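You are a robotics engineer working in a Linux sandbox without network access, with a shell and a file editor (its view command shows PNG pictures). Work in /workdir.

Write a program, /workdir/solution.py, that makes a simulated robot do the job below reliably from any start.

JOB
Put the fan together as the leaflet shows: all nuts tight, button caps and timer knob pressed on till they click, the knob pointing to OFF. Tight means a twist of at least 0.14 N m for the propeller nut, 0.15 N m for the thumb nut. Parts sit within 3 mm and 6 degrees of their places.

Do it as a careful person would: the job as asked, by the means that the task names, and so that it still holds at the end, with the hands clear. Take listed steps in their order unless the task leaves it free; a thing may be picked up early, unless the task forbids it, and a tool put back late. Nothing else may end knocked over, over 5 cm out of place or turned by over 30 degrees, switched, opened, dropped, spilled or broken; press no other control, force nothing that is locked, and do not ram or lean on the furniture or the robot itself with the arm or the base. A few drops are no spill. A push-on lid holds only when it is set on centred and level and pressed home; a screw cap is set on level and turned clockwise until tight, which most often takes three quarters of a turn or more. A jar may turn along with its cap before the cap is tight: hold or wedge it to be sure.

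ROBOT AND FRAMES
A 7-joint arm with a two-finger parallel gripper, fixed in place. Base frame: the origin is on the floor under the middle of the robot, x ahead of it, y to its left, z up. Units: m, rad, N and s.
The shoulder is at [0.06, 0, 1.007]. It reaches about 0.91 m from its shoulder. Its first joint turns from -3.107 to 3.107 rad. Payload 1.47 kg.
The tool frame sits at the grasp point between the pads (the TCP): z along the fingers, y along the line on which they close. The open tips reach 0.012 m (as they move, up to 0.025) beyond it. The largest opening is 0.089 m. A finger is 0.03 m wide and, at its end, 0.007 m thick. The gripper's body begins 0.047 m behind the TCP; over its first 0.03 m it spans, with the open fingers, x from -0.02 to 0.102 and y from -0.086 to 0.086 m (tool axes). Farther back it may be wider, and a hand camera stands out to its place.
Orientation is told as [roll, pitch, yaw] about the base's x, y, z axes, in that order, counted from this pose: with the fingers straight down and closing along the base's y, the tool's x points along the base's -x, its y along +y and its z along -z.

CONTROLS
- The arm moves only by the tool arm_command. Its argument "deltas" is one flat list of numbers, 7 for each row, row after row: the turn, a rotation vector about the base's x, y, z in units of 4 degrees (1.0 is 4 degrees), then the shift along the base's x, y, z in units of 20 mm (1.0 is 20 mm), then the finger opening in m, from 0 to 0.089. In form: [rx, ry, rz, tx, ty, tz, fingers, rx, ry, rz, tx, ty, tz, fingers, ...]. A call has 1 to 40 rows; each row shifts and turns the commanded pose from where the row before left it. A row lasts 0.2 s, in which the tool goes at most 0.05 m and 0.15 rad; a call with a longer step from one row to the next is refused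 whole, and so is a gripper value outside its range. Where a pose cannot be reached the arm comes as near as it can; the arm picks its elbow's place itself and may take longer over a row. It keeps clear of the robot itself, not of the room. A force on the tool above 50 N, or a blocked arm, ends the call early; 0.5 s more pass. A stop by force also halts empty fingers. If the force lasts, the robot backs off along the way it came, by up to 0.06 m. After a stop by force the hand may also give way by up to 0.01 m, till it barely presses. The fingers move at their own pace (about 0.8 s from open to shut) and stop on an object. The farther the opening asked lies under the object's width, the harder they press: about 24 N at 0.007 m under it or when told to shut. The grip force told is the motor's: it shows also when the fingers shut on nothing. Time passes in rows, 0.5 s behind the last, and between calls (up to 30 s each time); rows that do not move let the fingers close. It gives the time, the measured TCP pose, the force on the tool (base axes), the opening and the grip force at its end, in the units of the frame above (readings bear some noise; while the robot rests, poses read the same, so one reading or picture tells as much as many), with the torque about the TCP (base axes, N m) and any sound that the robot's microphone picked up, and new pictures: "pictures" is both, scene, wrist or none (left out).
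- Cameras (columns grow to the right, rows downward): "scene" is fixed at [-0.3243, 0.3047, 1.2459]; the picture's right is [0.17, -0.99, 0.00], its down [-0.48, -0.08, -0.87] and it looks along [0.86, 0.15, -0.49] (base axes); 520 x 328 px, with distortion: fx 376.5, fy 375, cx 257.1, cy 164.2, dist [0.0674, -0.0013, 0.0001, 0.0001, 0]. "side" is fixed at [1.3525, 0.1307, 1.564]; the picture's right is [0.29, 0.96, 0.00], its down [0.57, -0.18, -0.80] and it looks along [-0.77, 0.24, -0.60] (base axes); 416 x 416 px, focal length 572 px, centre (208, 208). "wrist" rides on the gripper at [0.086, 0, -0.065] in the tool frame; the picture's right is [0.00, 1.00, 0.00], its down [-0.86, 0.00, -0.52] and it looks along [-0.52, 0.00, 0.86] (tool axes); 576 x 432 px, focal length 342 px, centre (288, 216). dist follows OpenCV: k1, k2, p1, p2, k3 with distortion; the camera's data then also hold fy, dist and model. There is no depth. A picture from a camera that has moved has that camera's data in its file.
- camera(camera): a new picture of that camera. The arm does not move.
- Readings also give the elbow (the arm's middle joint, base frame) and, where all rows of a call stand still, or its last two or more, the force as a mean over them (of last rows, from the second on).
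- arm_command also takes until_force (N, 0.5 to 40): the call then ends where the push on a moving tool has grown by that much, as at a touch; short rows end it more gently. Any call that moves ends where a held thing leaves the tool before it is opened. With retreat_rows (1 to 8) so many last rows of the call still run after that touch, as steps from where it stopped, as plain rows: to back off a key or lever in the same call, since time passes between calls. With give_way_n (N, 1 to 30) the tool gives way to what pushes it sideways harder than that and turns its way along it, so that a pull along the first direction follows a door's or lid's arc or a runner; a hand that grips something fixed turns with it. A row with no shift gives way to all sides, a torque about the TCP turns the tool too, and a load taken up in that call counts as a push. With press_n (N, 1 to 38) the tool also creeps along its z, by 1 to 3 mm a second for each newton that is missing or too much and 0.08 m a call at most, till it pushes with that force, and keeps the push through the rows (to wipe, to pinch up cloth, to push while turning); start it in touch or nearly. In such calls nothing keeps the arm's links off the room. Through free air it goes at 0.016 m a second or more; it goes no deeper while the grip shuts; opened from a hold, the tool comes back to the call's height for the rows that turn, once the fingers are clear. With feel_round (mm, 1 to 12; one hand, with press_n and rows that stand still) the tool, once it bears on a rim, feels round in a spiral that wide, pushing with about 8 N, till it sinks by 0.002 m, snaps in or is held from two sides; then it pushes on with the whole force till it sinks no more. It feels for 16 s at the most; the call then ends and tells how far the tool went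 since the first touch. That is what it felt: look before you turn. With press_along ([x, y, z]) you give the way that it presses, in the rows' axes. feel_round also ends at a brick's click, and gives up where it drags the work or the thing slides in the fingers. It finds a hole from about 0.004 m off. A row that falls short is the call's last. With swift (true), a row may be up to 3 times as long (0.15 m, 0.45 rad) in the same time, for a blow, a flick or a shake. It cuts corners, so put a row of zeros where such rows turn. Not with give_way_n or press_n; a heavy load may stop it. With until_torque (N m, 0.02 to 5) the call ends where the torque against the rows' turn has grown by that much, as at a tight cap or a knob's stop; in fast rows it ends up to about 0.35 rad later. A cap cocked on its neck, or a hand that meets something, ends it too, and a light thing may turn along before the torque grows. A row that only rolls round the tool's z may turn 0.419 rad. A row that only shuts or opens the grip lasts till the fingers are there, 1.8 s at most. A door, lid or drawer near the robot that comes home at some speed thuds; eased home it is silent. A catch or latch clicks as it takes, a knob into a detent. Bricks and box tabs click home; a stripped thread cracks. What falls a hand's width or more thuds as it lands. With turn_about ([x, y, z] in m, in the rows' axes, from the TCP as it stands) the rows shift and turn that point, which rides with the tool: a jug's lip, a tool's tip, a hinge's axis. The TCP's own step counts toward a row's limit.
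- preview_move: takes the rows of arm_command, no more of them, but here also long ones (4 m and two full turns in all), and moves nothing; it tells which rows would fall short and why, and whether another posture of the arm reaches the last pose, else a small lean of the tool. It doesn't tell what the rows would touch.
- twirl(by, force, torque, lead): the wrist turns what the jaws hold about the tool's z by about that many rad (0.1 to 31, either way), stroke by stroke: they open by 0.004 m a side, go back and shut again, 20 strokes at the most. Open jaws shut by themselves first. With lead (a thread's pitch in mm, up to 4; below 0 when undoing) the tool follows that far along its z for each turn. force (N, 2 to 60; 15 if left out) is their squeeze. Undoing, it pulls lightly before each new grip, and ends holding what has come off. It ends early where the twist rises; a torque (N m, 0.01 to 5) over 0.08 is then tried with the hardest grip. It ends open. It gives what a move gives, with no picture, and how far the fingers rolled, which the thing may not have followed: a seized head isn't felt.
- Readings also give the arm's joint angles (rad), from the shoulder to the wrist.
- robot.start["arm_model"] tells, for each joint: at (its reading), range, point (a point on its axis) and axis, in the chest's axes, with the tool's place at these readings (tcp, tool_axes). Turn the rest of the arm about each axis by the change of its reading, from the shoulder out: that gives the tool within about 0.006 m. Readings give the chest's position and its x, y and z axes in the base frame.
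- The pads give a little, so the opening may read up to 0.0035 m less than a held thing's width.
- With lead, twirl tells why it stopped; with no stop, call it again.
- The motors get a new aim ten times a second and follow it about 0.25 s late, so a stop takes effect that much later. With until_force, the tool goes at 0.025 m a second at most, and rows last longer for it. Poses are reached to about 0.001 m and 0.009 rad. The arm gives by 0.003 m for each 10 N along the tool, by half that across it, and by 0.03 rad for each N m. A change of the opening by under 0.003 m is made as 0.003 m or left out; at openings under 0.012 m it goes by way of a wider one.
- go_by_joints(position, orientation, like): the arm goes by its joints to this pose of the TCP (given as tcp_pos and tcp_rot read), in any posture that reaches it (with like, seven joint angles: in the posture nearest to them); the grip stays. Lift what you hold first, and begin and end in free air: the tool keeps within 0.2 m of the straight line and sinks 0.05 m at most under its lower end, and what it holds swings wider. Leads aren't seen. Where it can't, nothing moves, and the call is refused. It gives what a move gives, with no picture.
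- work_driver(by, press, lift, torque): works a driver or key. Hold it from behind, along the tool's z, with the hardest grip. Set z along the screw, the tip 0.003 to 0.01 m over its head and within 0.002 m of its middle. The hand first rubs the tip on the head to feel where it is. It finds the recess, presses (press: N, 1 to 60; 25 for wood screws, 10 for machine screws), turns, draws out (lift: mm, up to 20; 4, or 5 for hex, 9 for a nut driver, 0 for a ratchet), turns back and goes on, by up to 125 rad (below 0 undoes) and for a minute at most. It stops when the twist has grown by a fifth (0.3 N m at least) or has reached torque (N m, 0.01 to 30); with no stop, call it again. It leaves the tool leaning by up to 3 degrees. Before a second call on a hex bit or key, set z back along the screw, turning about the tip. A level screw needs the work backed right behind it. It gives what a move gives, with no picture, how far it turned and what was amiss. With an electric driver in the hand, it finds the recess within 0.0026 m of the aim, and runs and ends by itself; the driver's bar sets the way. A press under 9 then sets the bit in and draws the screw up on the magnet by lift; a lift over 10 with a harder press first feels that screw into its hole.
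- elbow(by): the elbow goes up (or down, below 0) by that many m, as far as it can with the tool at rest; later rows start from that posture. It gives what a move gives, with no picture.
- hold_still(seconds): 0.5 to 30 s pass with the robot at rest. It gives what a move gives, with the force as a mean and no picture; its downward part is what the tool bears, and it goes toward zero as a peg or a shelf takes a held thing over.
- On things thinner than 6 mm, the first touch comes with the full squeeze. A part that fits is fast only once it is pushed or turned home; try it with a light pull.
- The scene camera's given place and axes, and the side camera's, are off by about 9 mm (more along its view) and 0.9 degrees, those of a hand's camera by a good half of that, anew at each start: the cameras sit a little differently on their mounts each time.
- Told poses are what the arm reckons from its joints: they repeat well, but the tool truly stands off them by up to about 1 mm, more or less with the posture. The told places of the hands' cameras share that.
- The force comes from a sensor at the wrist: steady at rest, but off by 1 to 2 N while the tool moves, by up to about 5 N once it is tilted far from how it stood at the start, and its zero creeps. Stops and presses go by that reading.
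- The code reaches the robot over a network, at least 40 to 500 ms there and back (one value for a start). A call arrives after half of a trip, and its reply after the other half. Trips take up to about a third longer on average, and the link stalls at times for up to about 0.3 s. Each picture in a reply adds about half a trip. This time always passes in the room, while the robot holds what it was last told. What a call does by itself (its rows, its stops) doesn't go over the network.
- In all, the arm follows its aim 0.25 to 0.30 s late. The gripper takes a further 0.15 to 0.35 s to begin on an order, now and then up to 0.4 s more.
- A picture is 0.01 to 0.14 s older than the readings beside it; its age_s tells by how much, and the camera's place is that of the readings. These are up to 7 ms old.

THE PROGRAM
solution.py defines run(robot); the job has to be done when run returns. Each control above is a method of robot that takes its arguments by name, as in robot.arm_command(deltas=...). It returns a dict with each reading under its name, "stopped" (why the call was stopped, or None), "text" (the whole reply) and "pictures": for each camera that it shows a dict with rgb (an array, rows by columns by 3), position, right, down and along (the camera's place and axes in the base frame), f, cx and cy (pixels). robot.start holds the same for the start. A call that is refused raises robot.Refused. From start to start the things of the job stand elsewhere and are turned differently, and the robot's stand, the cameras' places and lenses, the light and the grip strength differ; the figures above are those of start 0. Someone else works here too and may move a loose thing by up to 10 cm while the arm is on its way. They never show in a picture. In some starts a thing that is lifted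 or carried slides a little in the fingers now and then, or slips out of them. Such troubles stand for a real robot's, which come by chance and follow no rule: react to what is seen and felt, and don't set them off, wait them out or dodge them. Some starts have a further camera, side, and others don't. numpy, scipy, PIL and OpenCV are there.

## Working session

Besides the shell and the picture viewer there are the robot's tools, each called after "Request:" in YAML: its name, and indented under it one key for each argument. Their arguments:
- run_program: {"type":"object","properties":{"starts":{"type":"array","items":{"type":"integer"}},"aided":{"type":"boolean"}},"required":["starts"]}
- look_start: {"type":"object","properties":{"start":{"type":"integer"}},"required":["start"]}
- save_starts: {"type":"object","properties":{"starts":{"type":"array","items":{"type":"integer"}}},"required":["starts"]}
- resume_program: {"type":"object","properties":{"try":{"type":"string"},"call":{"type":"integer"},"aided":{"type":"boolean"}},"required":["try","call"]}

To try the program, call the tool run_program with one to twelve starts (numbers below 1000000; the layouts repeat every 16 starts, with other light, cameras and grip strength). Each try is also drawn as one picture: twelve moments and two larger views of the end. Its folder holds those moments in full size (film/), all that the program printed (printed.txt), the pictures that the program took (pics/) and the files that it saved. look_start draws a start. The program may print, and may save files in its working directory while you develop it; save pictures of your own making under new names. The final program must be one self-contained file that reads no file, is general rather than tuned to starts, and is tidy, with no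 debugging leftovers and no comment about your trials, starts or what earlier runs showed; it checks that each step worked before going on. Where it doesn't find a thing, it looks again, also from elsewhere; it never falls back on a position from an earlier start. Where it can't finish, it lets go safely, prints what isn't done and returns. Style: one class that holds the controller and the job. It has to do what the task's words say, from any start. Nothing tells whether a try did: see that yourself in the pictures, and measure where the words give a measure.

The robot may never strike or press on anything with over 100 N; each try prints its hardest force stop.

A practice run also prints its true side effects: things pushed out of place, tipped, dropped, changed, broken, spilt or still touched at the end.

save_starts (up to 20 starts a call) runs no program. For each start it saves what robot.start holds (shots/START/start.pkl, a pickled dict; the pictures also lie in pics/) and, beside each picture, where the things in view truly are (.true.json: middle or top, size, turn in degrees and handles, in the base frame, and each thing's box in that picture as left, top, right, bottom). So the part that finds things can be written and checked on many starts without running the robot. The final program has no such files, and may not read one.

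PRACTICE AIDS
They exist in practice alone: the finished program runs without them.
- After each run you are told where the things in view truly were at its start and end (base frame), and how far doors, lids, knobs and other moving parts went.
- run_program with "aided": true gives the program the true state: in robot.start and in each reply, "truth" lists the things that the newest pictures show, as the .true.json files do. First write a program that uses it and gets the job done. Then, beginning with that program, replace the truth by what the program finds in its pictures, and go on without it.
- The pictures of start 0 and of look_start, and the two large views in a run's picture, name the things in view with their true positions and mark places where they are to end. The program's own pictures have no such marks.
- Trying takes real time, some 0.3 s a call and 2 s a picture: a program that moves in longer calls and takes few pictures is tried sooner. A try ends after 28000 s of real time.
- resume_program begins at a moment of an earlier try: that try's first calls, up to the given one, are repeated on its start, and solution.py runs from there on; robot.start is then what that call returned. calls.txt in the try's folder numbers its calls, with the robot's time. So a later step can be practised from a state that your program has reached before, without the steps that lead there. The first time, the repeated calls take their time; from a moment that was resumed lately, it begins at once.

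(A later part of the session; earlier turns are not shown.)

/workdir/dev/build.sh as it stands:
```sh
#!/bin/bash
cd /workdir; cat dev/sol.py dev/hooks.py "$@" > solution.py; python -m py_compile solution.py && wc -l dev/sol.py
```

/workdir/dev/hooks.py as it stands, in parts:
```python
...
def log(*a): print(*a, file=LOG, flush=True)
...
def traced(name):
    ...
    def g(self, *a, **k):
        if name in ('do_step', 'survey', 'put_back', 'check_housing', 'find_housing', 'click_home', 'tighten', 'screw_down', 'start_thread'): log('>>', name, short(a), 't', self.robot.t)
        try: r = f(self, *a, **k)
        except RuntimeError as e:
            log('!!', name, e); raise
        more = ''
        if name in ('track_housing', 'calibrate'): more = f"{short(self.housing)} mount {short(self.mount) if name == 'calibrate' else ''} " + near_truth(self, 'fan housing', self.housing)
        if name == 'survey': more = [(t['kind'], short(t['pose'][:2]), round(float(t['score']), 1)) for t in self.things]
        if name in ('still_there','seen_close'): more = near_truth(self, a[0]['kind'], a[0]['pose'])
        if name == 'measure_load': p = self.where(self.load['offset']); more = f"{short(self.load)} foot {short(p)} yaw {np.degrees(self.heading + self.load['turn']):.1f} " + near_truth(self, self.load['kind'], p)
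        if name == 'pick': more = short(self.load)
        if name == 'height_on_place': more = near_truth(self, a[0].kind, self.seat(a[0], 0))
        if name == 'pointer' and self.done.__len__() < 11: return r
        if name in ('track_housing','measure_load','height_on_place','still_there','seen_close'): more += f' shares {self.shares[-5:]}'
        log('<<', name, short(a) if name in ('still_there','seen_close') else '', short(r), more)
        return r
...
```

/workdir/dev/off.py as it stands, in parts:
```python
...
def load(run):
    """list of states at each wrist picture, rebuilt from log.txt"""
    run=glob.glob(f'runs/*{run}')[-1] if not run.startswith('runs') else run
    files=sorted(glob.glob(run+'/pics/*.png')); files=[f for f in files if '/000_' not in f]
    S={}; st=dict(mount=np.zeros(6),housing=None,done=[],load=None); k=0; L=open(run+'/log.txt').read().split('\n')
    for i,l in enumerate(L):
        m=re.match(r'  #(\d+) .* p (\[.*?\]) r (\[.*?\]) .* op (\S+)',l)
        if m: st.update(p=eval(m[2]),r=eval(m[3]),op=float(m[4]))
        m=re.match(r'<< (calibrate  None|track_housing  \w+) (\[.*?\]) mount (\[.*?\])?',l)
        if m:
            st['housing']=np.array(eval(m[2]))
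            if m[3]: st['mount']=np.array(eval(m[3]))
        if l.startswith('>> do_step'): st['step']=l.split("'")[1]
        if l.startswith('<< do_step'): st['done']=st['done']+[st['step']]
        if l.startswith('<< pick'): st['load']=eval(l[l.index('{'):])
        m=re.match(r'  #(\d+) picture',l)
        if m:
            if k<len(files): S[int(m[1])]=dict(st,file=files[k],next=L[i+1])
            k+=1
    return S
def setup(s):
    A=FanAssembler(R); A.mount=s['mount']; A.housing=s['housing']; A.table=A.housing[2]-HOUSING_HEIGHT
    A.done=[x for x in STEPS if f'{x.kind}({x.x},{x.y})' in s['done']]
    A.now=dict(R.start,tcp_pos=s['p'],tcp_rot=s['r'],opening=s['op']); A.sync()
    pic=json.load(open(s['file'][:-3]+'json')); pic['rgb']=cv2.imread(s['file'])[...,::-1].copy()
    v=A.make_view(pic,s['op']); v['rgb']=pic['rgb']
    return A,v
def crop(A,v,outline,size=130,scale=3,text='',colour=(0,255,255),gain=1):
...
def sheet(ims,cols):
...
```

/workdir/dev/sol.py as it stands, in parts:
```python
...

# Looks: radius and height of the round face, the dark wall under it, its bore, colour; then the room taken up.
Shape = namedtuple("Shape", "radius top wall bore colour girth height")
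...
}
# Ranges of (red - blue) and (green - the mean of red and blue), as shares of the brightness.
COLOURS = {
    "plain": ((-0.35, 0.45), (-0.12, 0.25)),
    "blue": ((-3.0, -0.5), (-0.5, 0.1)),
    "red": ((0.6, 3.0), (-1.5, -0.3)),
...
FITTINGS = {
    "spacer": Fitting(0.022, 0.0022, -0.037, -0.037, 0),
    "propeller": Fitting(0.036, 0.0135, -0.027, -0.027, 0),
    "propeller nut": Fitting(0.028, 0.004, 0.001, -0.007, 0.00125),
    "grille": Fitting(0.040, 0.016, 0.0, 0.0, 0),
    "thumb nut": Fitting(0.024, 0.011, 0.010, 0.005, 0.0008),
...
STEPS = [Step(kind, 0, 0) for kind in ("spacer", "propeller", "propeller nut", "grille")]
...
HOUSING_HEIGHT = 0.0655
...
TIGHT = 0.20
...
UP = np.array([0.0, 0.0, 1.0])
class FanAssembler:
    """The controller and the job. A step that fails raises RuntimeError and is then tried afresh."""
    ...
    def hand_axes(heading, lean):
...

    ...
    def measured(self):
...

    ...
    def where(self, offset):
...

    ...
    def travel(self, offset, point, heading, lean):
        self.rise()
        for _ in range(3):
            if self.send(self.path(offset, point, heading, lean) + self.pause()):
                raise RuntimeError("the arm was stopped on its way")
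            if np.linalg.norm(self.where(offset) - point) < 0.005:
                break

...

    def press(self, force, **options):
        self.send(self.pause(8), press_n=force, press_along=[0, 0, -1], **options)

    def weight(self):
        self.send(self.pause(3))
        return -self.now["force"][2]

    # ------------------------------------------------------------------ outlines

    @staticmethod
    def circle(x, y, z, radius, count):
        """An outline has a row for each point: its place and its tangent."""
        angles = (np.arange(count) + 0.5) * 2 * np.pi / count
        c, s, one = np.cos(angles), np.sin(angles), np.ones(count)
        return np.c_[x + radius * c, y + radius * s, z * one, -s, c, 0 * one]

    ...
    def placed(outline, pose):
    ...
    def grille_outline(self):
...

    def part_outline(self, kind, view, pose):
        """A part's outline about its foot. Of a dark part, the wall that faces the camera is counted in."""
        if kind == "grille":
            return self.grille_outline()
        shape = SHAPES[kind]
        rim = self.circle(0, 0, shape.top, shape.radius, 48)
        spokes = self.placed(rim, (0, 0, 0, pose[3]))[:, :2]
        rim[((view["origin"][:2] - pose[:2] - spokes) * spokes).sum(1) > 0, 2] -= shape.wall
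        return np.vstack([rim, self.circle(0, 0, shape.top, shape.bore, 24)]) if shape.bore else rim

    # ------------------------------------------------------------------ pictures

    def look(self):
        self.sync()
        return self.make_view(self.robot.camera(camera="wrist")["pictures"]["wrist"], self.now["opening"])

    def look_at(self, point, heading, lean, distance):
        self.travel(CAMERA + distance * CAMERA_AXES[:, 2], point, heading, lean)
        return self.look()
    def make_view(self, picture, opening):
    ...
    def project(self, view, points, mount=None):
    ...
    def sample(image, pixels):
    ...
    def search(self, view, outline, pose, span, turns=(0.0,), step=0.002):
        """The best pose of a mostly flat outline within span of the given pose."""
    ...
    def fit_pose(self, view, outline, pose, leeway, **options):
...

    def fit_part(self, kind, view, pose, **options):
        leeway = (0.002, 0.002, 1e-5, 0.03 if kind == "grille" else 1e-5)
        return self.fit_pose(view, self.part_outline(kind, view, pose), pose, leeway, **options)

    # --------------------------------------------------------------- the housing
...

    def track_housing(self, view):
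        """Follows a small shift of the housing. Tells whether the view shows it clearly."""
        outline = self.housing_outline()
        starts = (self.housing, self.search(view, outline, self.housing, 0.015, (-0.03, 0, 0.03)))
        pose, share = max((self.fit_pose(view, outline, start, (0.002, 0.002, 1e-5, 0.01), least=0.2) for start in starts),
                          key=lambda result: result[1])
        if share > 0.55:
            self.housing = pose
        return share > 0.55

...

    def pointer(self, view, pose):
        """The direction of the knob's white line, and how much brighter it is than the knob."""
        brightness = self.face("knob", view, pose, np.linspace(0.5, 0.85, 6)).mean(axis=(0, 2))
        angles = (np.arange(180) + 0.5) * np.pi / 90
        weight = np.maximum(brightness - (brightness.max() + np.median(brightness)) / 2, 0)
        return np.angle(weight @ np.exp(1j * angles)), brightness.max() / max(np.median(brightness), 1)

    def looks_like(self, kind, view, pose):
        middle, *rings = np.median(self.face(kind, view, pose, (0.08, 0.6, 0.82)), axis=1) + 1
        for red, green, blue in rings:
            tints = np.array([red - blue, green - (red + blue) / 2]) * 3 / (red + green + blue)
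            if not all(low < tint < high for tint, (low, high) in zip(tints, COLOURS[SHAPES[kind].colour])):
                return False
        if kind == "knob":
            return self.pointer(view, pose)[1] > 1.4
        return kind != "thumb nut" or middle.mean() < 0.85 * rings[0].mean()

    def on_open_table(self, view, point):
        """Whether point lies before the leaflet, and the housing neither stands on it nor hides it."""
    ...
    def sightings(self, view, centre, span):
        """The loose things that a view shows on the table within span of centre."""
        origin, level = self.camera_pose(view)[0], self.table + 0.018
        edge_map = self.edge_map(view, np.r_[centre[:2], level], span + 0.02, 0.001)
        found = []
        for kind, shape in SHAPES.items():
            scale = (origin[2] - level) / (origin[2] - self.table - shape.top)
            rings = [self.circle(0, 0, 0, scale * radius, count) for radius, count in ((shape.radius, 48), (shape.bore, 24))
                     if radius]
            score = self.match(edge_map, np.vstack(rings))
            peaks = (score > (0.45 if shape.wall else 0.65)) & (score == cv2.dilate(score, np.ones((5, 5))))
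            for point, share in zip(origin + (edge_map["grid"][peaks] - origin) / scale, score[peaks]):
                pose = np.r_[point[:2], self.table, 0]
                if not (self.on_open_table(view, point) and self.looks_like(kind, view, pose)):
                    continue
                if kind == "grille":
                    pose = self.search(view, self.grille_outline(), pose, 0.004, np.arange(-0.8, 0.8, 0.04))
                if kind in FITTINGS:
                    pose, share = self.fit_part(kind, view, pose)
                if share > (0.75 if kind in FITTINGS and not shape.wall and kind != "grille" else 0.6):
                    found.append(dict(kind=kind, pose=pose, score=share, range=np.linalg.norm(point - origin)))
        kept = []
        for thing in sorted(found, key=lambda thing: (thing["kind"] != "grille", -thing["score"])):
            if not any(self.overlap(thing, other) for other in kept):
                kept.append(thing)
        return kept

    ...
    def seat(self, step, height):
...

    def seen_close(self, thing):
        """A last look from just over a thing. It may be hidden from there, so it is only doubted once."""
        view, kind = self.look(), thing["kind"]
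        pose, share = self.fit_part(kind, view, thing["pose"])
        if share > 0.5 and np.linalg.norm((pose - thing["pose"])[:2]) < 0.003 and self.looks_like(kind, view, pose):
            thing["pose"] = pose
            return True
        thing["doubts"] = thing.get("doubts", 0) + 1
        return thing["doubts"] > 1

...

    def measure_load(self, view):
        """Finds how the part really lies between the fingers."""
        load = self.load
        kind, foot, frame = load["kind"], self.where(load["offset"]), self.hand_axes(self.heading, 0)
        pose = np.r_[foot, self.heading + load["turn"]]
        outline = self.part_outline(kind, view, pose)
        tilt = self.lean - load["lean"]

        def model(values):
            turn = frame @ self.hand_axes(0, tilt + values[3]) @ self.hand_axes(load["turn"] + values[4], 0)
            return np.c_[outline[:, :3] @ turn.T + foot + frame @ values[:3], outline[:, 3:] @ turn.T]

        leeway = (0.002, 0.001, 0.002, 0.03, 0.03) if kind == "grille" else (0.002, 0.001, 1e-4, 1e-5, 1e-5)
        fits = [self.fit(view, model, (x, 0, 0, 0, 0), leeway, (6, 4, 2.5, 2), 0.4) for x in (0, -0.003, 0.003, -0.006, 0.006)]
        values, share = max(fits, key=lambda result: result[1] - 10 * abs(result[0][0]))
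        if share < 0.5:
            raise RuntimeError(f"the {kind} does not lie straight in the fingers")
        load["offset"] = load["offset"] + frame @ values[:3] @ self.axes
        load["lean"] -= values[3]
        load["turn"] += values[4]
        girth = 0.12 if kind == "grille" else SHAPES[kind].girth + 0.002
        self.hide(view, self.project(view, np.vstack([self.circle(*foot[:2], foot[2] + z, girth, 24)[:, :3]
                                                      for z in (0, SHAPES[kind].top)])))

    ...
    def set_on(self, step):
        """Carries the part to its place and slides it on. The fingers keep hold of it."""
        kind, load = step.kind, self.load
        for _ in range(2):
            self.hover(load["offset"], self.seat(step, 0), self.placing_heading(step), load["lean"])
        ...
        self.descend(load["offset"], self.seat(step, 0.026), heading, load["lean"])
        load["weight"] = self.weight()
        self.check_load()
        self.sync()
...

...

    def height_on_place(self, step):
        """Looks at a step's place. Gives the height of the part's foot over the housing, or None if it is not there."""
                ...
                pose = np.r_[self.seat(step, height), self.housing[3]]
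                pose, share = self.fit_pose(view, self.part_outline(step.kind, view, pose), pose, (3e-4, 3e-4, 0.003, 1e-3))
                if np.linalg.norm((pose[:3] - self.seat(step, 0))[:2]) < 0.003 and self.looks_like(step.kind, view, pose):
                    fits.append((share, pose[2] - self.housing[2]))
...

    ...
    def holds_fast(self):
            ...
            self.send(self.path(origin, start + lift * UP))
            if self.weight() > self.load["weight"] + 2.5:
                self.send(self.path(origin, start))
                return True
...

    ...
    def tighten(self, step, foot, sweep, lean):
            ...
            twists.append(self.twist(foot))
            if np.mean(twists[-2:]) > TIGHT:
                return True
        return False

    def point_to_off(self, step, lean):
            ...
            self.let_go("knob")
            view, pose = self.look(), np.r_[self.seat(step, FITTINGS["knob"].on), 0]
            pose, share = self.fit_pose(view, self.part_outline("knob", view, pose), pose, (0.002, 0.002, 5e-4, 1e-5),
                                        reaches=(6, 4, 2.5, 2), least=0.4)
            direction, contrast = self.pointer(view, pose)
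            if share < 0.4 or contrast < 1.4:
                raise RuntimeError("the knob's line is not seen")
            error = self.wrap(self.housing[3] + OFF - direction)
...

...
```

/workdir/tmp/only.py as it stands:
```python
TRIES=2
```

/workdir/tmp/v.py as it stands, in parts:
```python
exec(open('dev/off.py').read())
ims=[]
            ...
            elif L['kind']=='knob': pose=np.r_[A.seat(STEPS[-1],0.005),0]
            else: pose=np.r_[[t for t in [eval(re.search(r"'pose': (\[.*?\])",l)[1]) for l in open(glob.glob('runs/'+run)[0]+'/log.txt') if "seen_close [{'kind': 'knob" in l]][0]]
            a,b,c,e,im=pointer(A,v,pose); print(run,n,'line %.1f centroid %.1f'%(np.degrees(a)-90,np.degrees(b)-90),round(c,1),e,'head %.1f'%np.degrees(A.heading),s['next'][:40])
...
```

```bash
cd /workdir && python - <<'EOF'
s=open('dev/sol.py').read()
def rep(a,b,n=1):
    global s
    assert s.count(a)>=1,a
    assert n==0 or s.count(a)==n,(a,s.count(a))
    s=s.replace(a,b)
def between(a,b,new):
    global s
    i=s.index(a); j=s.index(b,i); s=s[:i]+new+s[j:]
between('# Looks: radius','# Ranges of (red','''# Looks: radius and height of the round face, its bore, lower rims (radius, height), colour; then the room taken up.
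Shape = namedtuple("Shape", "radius top bore rims colour girth height")
SHAPES = {
    "spacer": Shape(0.0110, 0.0100, 0.0045, [(0.0110, 0)], "dark", 0.011, 0.010),
    "propeller": Shape(0.0180, 0.0200, 0.0044, [], "orange", 0.068, 0.020),
    "propeller nut": Shape(0.0134, 0.0120, 0, [(0.0140, 0.0004)], "plain", 0.014, 0.016),
    "grille": Shape(0.0198, 0.0280, 0, [], "plain", 0.020, 0.035),
    "thumb nut": Shape(0.0121, 0.0220, 0.0032, [(0.0121, 0.0118), (0.0070, 0)], "dark", 0.013, 0.022),
    "blue cap": Shape(0.0095, 0.0133, 0, [(0.0095, 0)], "blue", 0.010, 0.015),
    "white cap": Shape(0.0095, 0.0133, 0, [(0.0095, 0)], "plain", 0.010, 0.015),
    "red cap": Shape(0.0095, 0.0133, 0, [(0.0095, 0)], "red", 0.010, 0.015),
    "knob": Shape(0.0163, 0.0170, 0, [(0.0163, 0.0003)], "dark", 0.017, 0.018),
    "lamp's smoke cap": Shape(0.0208, 0.0140, 0, [], "plain", 0.022, 0.028),
    "lamp's filler cap": Shape(0.0126, 0.0140, 0, [], "brass", 0.014, 0.017),
    "lamp's chimney": Shape(0.0290, 0.0400, 0, [], "plain", 0.034, 0.127),
}
''')
rep('''    "blue": ((''','''    "dark": ((-0.35, 0.45), (-0.12, 0.25)),
    "blue": ((''')
between('    def part_outline','    # ------------------------------------------------------------------ pictures','''    def part_outline(self, kind, view, pose, close):
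        """A part's edges about its foot. From afar only its face shows, or of a dark part only its silhouette."""
        if kind == "grille":
            return self.grille_outline()
        shape = SHAPES[kind]
        eye = (view["origin"] - pose[:3]) @ self.hand_axes(pose[3], 0)
        face = self.circle(0, 0, shape.top, shape.radius, 48)
        if shape.colour == "dark" and not close:
            face = face[face[:, :2] @ eye[:2] < shape.radius ** 2]
        pieces = [face] + ([self.circle(0, 0, shape.top, shape.bore, 24)] if shape.bore else [])
        above = [(shape.radius, shape.top)]
        for radius, height in shape.rims if close or shape.colour == "dark" else []:
            rim = self.circle(0, 0, height, radius, 48)
            for girth, level in above:
                crossing = rim[:, :3] + (eye - rim[:, :3]) * (level - height) / (eye[2] - height)
                rim = rim[np.linalg.norm(crossing[:, :2], axis=1) > girth]
            pieces.append(rim)
            above.append((radius, height))
        return np.vstack(pieces)

''')
rep('''    def fit_part(self, kind, view, pose, **options):
        leeway = (0.002, 0.002, 1e-5, 0.03 if kind == "grille" else 1e-5)
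        return self.fit_pose(view, self.part_outline(kind, view, pose), pose, leeway, **options)
''','''    def fit_part(self, kind, view, pose, close):
        leeway = (0.002, 0.002, 1e-5, 0.03 if kind == "grille" else 1e-5)
        return self.fit_pose(view, self.part_outline(kind, view, pose, close), pose, leeway)
''')
rep('(0.45 if shape.wall else 0.65)','(0.45 if shape.colour == "dark" else 0.65)')
rep('pose, share = self.fit_part(kind, view, pose)\n','pose, share = self.fit_part(kind, view, pose, close=False)\n')
rep('and not shape.wall and kind','and shape.colour != "dark" and kind')
rep('self.fit_part(kind, view, thing["pose"])','self.fit_part(kind, view, thing["pose"], close=True)')
rep('outline = self.part_outline(kind, view, pose)','outline = self.part_outline(kind, view, pose, close=True)')
rep('''                pose, share = self.fit_pose(view, self.part_outline(step.kind, view, pose), pose, (3e-4, 3e-4, 0.003, 1e-3))
''','''                outline = self.part_outline(step.kind, view, pose, close=True)
                pose, share = self.fit_pose(view, outline, pose, (3e-4, 3e-4, 0.003, 1e-3))
''')
between('    def pointer(self','    def looks_like','''    def pointer(self, view, pose):
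        """The direction of the knob's white line, or None if the face shows no such line."""
        ticks = np.arange(-50, 51) * 0.00025
        grid = np.dstack([*np.meshgrid(ticks, ticks), np.zeros((len(ticks),) * 2)])
        spots = grid[np.linalg.norm(grid, axis=2) < ticks[-1]]
        brightness = self.sample(view["image"], self.project(view, spots + pose[:3] + SHAPES["knob"].top * UP)).mean(1)
        ground, line = np.percentile(brightness, (50, 98.5))
        weight = np.maximum(brightness - (ground + line) / 2, 0)
        if line < 1.4 * ground + 2:
            return None
        spread, axes = np.linalg.eigh(np.cov(spots[:, :2].T, aweights=weight))
        along = axes[:, 1] * np.sign(weight @ spots[:, :2] @ axes[:, 1])
        return np.arctan2(along[1], along[0]) if spread[1] > 3 * spread[0] else None

''')
rep('return self.pointer(view, pose)[1] > 1.4','return self.pointer(view, pose) is not None')
rep('''            view, pose = self.look(), np.r_[self.seat(step, FITTINGS["knob"].on), 0]
            pose, share = self.fit_pose(view, self.part_outline("knob", view, pose), pose, (0.002, 0.002, 5e-4, 1e-5),
                                        reaches=(6, 4, 2.5, 2), least=0.4)
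            direction, contrast = self.pointer(view, pose)
            if share < 0.4 or contrast < 1.4:
''','''            direction = self.pointer(self.look(), self.seat(step, FITTINGS["knob"].on))
            if direction is None:
''')
between('    def weight(self','    # ------------------------------------------------------------------ outlines','')
rep('''        load["weight"] = self.weight()
''','''        load["free"] = self.now["force"][2]
''')
rep('''            if self.weight() > self.load["weight"] + 2.5:
''','''            if self.now["force"][2] < self.load["free"] - 2.5:
''')
rep('''            if np.linalg.norm(self.where(offset) - point) < 0.005:
''','''            if np.linalg.norm(self.measured()[0] + self.hand_axes(heading, lean) @ offset - point) < 0.005:
''')
rep('''            if np.mean(twists[-2:]) > TIGHT:
                return True
        return False
''','''            if np.mean(twists[-2:]) > TIGHT or twists[-1] > 1.25 * TIGHT:
                return True
        return np.mean(sorted(twists)[-3:]) > 0.9 * TIGHT
''')
open('dev/sol.py','w').write(s)
EOF
cat > dev/t7.py <<'EOF'
# offline re-check of in-hand, close and placed fits on logged runs
exec(open('dev/off.py').read())
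import collections
R_=collections.defaultdict(list)
_fit=FanAssembler.fit
def f2(self,*a,**k):
    r=_fit(self,*a,**k); self.shares=getattr(self,'shares',[])+[round(float(r[1]),2)]; return r
FanAssembler.fit=f2
for run in sys.argv[1:]:
    S=load(run); L=open(glob.glob('runs/'+run)[0]+'/log.txt').read()
    for n,s in S.items():
        nx=s['next']; after=L[L.index(f'#{n} picture'):].split('\n')[1:8]
        if s['housing'] is None: continue
        A,v=setup(s)
        if 'measure_load' in nx:
            A.load=dict(s['load'],offset=np.array(s['load']['offset'])); o=A.load['offset'].copy(); k=A.load['kind']
            try: A.measure_load(v)
            except RuntimeError: pass
            R_['hand',k].append((max(A.shares),*((A.load['offset']-o)*1000).round(1)))
        elif any('seen_close' in a for a in after[:2]):
            a=[a for a in after if 'seen_close' in a][0]; k=re.search(r"'kind': '(.*?)'",a)[1]; pose=np.array(eval(re.search(r"'pose': (\[.*?\])",a)[1]))
            p,q=A.fit_part(k,v,pose,close=True); R_['close',k].append((round(q,2),A.looks_like(k,v,p)))
        elif any('height_on_place' in a for a in after) and 'track_housing' in nx and not any('#' in a for a in after[:[i for i,a in enumerate(after) if 'height_on_place' in a][0]]):
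            st=[x for x in STEPS if f'{x.kind}({x.x},{x.y})'==s['step']][0]; A.done.append(st)
            A.look_at=lambda *a: v
            h=A.height_on_place(st); R_['place',st.kind].append((max(A.shares[2:]),None if h is None else round((h-FITTINGS[st.kind].home)*1000,1)))
for k in sorted(R_): print(k,' '.join('/'.join(str(x)[:4] for x in t) for t in R_[k]))
EOF
python dev/t7.py 028_start16 028_start17 028_start18 028_start24
```

```text
('close', 'blue cap') 0.9/True 0.77/True
('close', 'grille') 0.92/True 0.93/True 0.78/True 0.75/True
('close', 'knob') 0.88/True 0.85/True
('close', 'propeller') 0.97/True 0.89/True 0.97/True 0.93/True 0.9/True
('close', 'propeller nut') 0.28/True 0.19/True 0.77/True 0.63/True 0.82/True 0.93/True
('close', 'red cap') 0.95/True 0.94/True
('close', 'spacer') 0.96/True 0.89/True 0.95/True 0.9/True
('close', 'thumb nut') 0.55/True 0.57/True 0.84/True 0.84/True 0.83/True 0.75/True 0.78/True 0.83/True 0.85/True 0.69/True 0.75/True 0.71/True 0.89/True 0.91/True 0.87/True 0.78/True 0.77/True
('close', 'white cap') 0.88/True 0.9/True
('hand', 'blue cap') 1.0/-0.3/-0.4/0.0 1.0/-0.3/0.3/0.0
('hand', 'grille') 0.9/0.2/-0.8/-0.4 0.82/0.1/0.4/-0.5 0.84/0.5/0.4/-0.2 0.88/0.0/-0.1/-0.6
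('hand', 'knob') 0.93/-1.0/-0.2/0.0 0.98/-1.1/-0.3/0.0
('hand', 'propeller') 1.0/-0.4/-0.8/0.0 0.87/0.4/0.1/-0.2 1.0/0.5/0.2/-0.0 1.0/0.7/-0.0/-0.2
('hand', 'propeller nut') 0.98/-0.2/0.4/-0.0 0.85/-1.0/-0.7/-0.0 0.97/0.6/-0.2/-0.0 0.95/1.0/-0.4/-0.0
('hand', 'red cap') 1.0/0.9/-0.1/-0.0 0.97/0.8/0.2/-0.0
('hand', 'spacer') 0.86/-0.7/-1.1/0.0 0.68/-0.0/-0.0/0.0 0.83/-0.3/0.2/0.0 0.73/-1.1/0.7/0.0
('hand', 'thumb nut') 0.84/-2.4/0.3/0.0 0.82/0.0/-0.0/-0.0 0.92/-0.5/0.3/-0.0 0.77/-1.3/-0.3/0.0 0.92/0.8/-0.0/-0.0 0.66/-0.6/-0.9/-0.0 0.83/-0.7/-1.0/-0.0 0.93/1.4/-0.4/-0.0 0.87/-0.1/-0.2/0.0 0.87/1.0/-0.5/-0.0 0.67/-0.9/-0.2/0.0 0.93/1.2/-0.1/-0.0 0.86/1.4/-0.4/-0.0 0.84/0.7/-0.7/0.0 0.83/0.7/0.4/-0.3 0.71/1.3/-0.4/0.0 0.78/1.6/-0.2/-0.0
('hand', 'white cap') 0.91/-0.3/-0.7/0.0 0.97/0.7/0.4/0.0
('place', 'blue cap') 0.87/-1.1 0.93/-0.5
('place', 'grille') 0.86/-0.2 0.76/-0.3 0.83/-0.0 0.87/-0.2
('place', 'knob') 0.75/-0.3 0.74/-0.1
('place', 'propeller') 0.81/0.2 0.92/0.3 0.86/-0.2 0.88/0.0
('place', 'propeller nut') 0.89/0.2 0.89/0.2 0.89/0.3 0.84/0.1
('place', 'red cap') 0.75/-0.5 0.76/-0.2
('place', 'spacer') 0.79/-0.5 0.76/-1.3 0.81/-1.6 0.77/-1.5
('place', 'thumb nut') 0.84/0.3 0.79/0.1 0.85/-0.4 0.88/0.4 0.93/1.2 0.85/0.2 0.8/0.7 0.78/0.1 0.88/1.4 0.85/1.5
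('place', 'white cap') 0.87/-0.5 0.84/-0.2
```

```bash
cd /workdir && python dev/t5.py | cut -c1-250
```

```text
16 q 1.00 [ 0.285  0.565  0.805 -0.005] t 2.0 5.0 min (0.8, "lamp's chimney") miss [] false [("lamp's filler cap", [-0.402, -0.155], 0.73), ("lamp's filler cap", [-0.397, -0.006], 0.74)]
17 q 1.00 [ 0.285  0.666  0.806 -0.001] t 2.1 5.3 min (0.82, "lamp's chimney") miss [] false []
18 q 1.00 [ 0.235  0.565  0.806 -0.004] t 2.0 4.5 min (0.78, "lamp's chimney") miss [] false [("lamp's filler cap", [-0.402, -0.155], 0.71), ("lamp's filler cap", [-0.387, -0.004], 0.67)]
19 q 0.99 [ 0.285  0.566  0.806 -0.003] t 2.1 4.4 min (0.82, "lamp's chimney") miss [] false [("lamp's filler cap", [-0.387, -0.005], 0.71)]
20 q 1.00 [ 0.235  0.616  0.806 -0.003] t 2.0 5.7 min (0.83, "lamp's chimney") miss [] false [('white cap', [-0.387, -0.058], 1.0), ("lamp's filler cap", [-0.397, -0.005], 0.71)]
21 q 1.00 [ 0.334  0.565  0.806 -0.003] t 2.1 4.9 min (0.7, "lamp's chimney") miss [] false [("lamp's filler cap", [-0.408, -0.153], 0.67)]
22 q 1.00 [ 0.236  0.564  0.805 -0.006] t 2.3 6.1 min (0.74, 'thumb nut') miss [] false [("lamp's filler cap", [-0.412, -0.153], 0.75), ("lamp's filler cap", [-0.387, -0.004], 0.79)]
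23 q 1.00 [ 0.335  0.566  0.806 -0.005] t 2.1 5.2 min (0.83, 'thumb nut') miss [] false [("lamp's filler cap", [-0.411, -0.155], 0.74)]
24 q 1.00 [ 0.335  0.615  0.806 -0.002] t 2.0 4.9 min (0.78, 'thumb nut') miss [] false []
25 q 0.95 [ 0.236  0.514  0.806 -0.005] t 2.2 5.8 min (0.79, "lamp's chimney") miss [('thumb nut', array([0.255, 0.317]))] false [("lamp's smoke cap", [-0.109, -0.213], 0.7), ("lamp's filler cap", [-0.408, -0.154], 0.75), ("lamp's filler cap", [-0.39
26 q 1.00 [ 0.284  0.565  0.806 -0.003] t 2.1 5.2 min (0.68, 'thumb nut') miss [] false [("lamp's filler cap", [-0.402, -0.154], 0.68), ("lamp's filler cap", [-0.397, -0.005], 0.71)]
27 q 0.99 [ 0.335  0.566  0.804 -0.004] t 2.0 7.4 min (0.72, 'thumb nut') miss [] false [("lamp's filler cap", [-0.411, -0.152], 0.77), ("lamp's filler cap", [-0.39, 0.028], 0.72)]
28 q 1.00 [ 0.286  0.614  0.805 -0.004] t 2.7 6.3 min (0.86, "lamp's chimney") miss [] false [("lamp's filler cap", [-0.409, -0.153], 0.72), ("lamp's filler cap", [-0.397, -0.004], 0.74)]
29 q 1.00 [ 0.185  0.615  0.806 -0.002] t 2.3 5.2 min (0.64, 'thumb nut') miss [] false [("lamp's filler cap", [-0.402, -0.155], 0.71), ("lamp's filler cap", [-0.398, -0.007], 0.66)]
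30 q 0.98 [ 0.285  0.515  0.805 -0.002] t 2.4 7.0 min (0.79, 'spacer') miss [] false [("lamp's filler cap", [-0.401, -0.154], 0.71), ("lamp's filler cap", [-0.388, 0.023], 0.67), ("lamp's filler cap", [-0.395, -0.006], 0.79)]
31 q 1.00 [0.335 0.616 0.806 0.001] t 2.3 6.2 min (0.85, "lamp's chimney") miss [] false [("lamp's filler cap", [-0.411, -0.153], 0.75), ("lamp's filler cap", [-0.391, 0.028], 0.71), ("lamp's filler cap", [-0.396, -0.007], 0.79), ("lamp's smoke cap",
```

```bash
cd /workdir && cat > tmp/v.py <<'EOF'
exec(open('dev/off.py').read())
TR=pickle.load(open('tmp/truth.pkl','rb')); TH=pickle.load(open('tmp/things.pkl','rb'))
import collections
Q=collections.defaultdict(list); ims=[]
base=SHAPES['thumb nut']
V={'now':base,'b27':base._replace(bore=0.0027),'b29':base._replace(bore=0.0029),'noskirt':base._replace(rims=[(0.0121,0.0118)]),'old':base._replace(bore=0.0027,rims=[(0.0121,0.010)]),'b29w':base._replace(bore=0.0029,rims=[(0.0118,0.0118),(0.007,0)])}
for r in TR:
    A=FanAssembler(R); A.mount,A.housing,_=TH[r]; A.table=A.housing[2]-HOUSING_HEIGHT
    for n in('s0','s1','s2','s3','s4'):
        d=pickle.load(open(f'{r}/my_{n}.pkl','rb')); v=A.make_view(d,d['opening']); v['rgb']=d['rgb']
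        if r.endswith('20') and n=='s4': cv2.imwrite('tmp/b.png',cv2.resize(d['rgb'][...,::-1],None,fx=1.5,fy=1.5))
        for t in TR[r]:
            if t['name']!='thumb nut': continue
            p=np.r_[t['centre'][:2],A.table,0]; px=A.project(v,p[:3])
            if not(20<px[0]<556 and 20<px[1]<412) or not A.on_open_table(v,p[:3]) or not v['free'][int(px[1]),int(px[0])]: continue
            for k,sh in V.items():
                SHAPES['thumb nut']=sh; pp,q=A.fit_part('thumb nut',v,p,close=False); Q[k].append(q)
                if k=='now' and q<0.62: ims.append(crop(A,v,A.placed(A.part_outline('thumb nut',v,pp,False),pp),size=50,scale=4,text=f'{r[-2:]} {q:.2f}',gain=1.5))
for k in Q: print(k,len(Q[k]),np.percentile(Q[k],(5,25,50,75)))
sheet(ims[:21],7)
EOF
python tmp/v.py
```

```text
now 153 [0.6183 0.7297 0.8041 0.9041]
b27 153 [0.6875 0.7568 0.8315 0.9091]
b29 153 [0.6739 0.7553 0.8219 0.91  ]
noskirt 153 [0.5973 0.7308 0.8082 0.9016]
old 153 [0.6676 0.7467 0.8158 0.8947]
b29w 153 [0.6846 0.7432 0.8219 0.8941]
```

View /workdir/tmp/a.png

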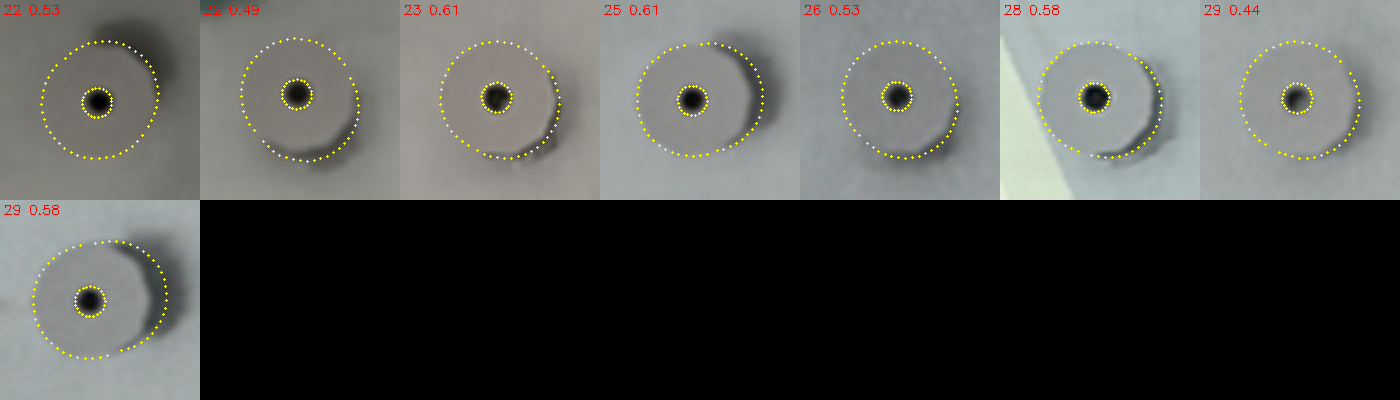

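View /workdir/tmp/b.png

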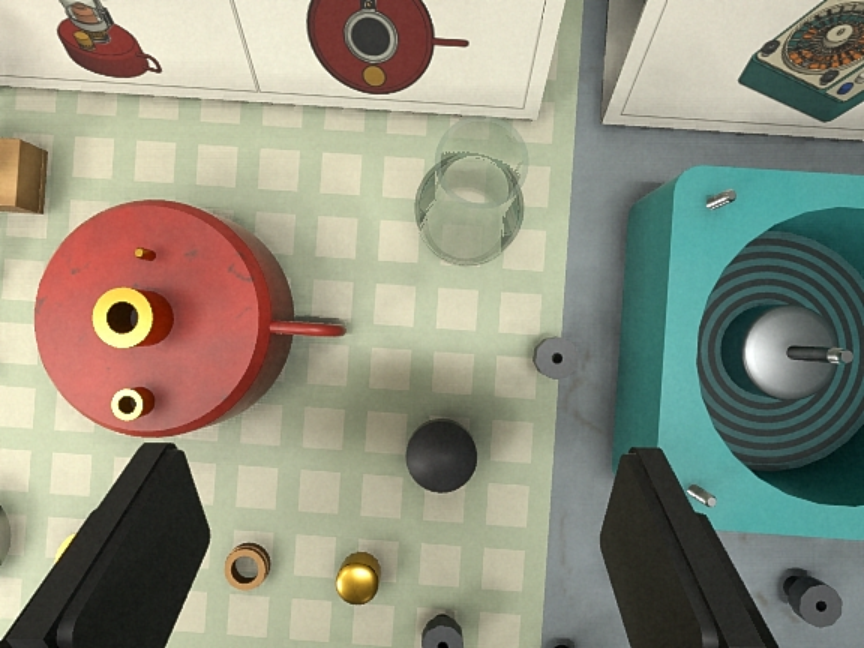

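```bash
cd /workdir && python - <<'EOF'
s=open('dev/sol.py').read()
s=s.replace('Shape(0.0121, 0.0220, 0.0032,','Shape(0.0121, 0.0220, 0.0029,')
s=s.replace('''                if share > (0.75 if kind in FITTINGS and shape.colour != "dark" and kind != "grille" else 0.6):
''','''                if share > shape.proof:
''')
s=s.replace('"radius top bore rims colour girth height"','"radius top bore rims colour proof girth height"')
s=s.replace("# Looks: radius and height of the round face, its bore, lower rims (radius, height), colour; then the room taken up.","# Looks: radius and height of the round face, its bore, lower rims (radius, height), colour, and the share of the\n# outline that must be seen. Then the room taken up.")
import re
P={'spacer':0.6,'propeller':0.75,'propeller nut':0.75,'grille':0.6,'thumb nut':0.5,'blue cap':0.7,'white cap':0.75,'red cap':0.7,'knob':0.6}
def f(m): return m[1]+m[2]+m[3]+f' {P.get(m[2],0.6)},'
s=re.sub(r'(    ")([a-z\' ]+)(": Shape\(.*\], "\w+",)',f,s)
open('dev/sol.py','w').write(s)
EOF
sed -n 16,34p dev/sol.py; python dev/t5.py | sed -E "s/\(\"lamp's filler cap\", \[-0.(3[89]|4)[^)]*\),? ?//g" | cut -c1-250
```

```text
# Looks: radius and height of the round face, its bore, lower rims (radius, height), colour, and the share of the
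# outline that must be seen. Then the room taken up.
Shape = namedtuple("Shape", "radius top bore rims colour proof girth height")
SHAPES = {
    "spacer": Shape(0.0110, 0.0100, 0.0045, [(0.0110, 0)], "dark", 0.6, 0.011, 0.010),
    "propeller": Shape(0.0180, 0.0200, 0.0044, [], "orange", 0.75, 0.068, 0.020),
    "propeller nut": Shape(0.0134, 0.0120, 0, [(0.0140, 0.0004)], "plain", 0.75, 0.014, 0.016),
    "grille": Shape(0.0198, 0.0280, 0, [], "plain", 0.6, 0.020, 0.035),
    "thumb nut": Shape(0.0121, 0.0220, 0.0029, [(0.0121, 0.0118), (0.0070, 0)], "dark", 0.5, 0.013, 0.022),
    "blue cap": Shape(0.0095, 0.0133, 0, [(0.0095, 0)], "blue", 0.7, 0.010, 0.015),
    "white cap": Shape(0.0095, 0.0133, 0, [(0.0095, 0)], "plain", 0.75, 0.010, 0.015),
    "red cap": Shape(0.0095, 0.0133, 0, [(0.0095, 0)], "red", 0.7, 0.010, 0.015),
    "knob": Shape(0.0163, 0.0170, 0, [(0.0163, 0.0003)], "dark", 0.6, 0.017, 0.018),
    "lamp's smoke cap": Shape(0.0208, 0.0140, 0, [], "plain", 0.6, 0.022, 0.028),
    "lamp's filler cap": Shape(0.0126, 0.0140, 0, [], "brass", 0.6, 0.014, 0.017),
    "lamp's chimney": Shape(0.0290, 0.0400, 0, [], "plain", 0.6, 0.034, 0.127),
}
# Ranges of (red - blue) and (green - the mean of red and blue), as shares of the brightness.
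COLOURS = {
16 q 1.00 [ 0.285  0.565  0.805 -0.005] t 2.4 5.2 min (0.8, "lamp's chimney") miss [] false []
17 q 1.00 [ 0.285  0.666  0.806 -0.001] t 2.2 6.2 min (0.82, "lamp's chimney") miss [] false []
18 q 1.00 [ 0.235  0.565  0.806 -0.004] t 2.1 5.8 min (0.78, "lamp's chimney") miss [] false []
19 q 0.99 [ 0.285  0.566  0.806 -0.003] t 2.2 5.1 min (0.82, "lamp's chimney") miss [] false []
20 q 1.00 [ 0.235  0.616  0.806 -0.003] t 2.9 6.0 min (0.83, "lamp's chimney") miss [] false [('white cap', [-0.387, -0.058], 1.0), ]
21 q 1.00 [ 0.334  0.565  0.806 -0.003] t 2.4 6.2 min (0.7, "lamp's chimney") miss [] false [('thumb nut', [0.217, -0.05], 0.55), ]
22 q 1.00 [ 0.236  0.564  0.805 -0.006] t 2.7 5.7 min (0.85, "lamp's chimney") miss [] false []
23 q 1.00 [ 0.335  0.566  0.806 -0.005] t 2.2 7.0 min (0.84, "lamp's chimney") miss [] false []
24 q 1.00 [ 0.335  0.615  0.806 -0.002] t 2.5 5.0 min (0.78, 'thumb nut') miss [] false [('thumb nut', [0.334, -0.026], 0.52)]
25 q 0.95 [ 0.236  0.514  0.806 -0.005] t 2.2 5.9 min (0.71, 'thumb nut') miss [] false [("lamp's smoke cap", [-0.109, -0.213], 0.7), ]
26 q 1.00 [ 0.284  0.565  0.806 -0.003] t 2.4 5.3 min (0.79, "lamp's chimney") miss [] false []
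27 q 0.99 [ 0.335  0.566  0.804 -0.004] t 2.1 6.2 min (0.73, 'thumb nut') miss [] false []
28 q 1.00 [ 0.286  0.614  0.805 -0.004] t 2.5 5.6 min (0.86, "lamp's chimney") miss [] false []
29 q 1.00 [ 0.185  0.615  0.806 -0.002] t 1.9 4.7 min (0.76, "lamp's chimney") miss [] false []
30 q 0.98 [ 0.285  0.515  0.805 -0.002] t 1.9 5.3 min (0.79, 'spacer') miss [] false []
31 q 1.00 [0.335 0.616 0.806 0.001] t 1.8 5.0 min (0.85, "lamp's chimney") miss [] false [("lamp's smoke cap", [-0.304, -0.146], 0.68)]
```

```bash
cd /workdir && sed -i 's/"dark", 0.5, 0.013/"dark", 0.57, 0.013/' dev/sol.py && sed -i "s/if name == 'pointer' and self.done.__len__() < 11: return r/if name == 'pointer' and len(self.done) < 11: return r/" dev/hooks.py && echo "" > tmp/only.py && dev/build.sh tmp/only.py
```

```text
977 dev/sol.py
```

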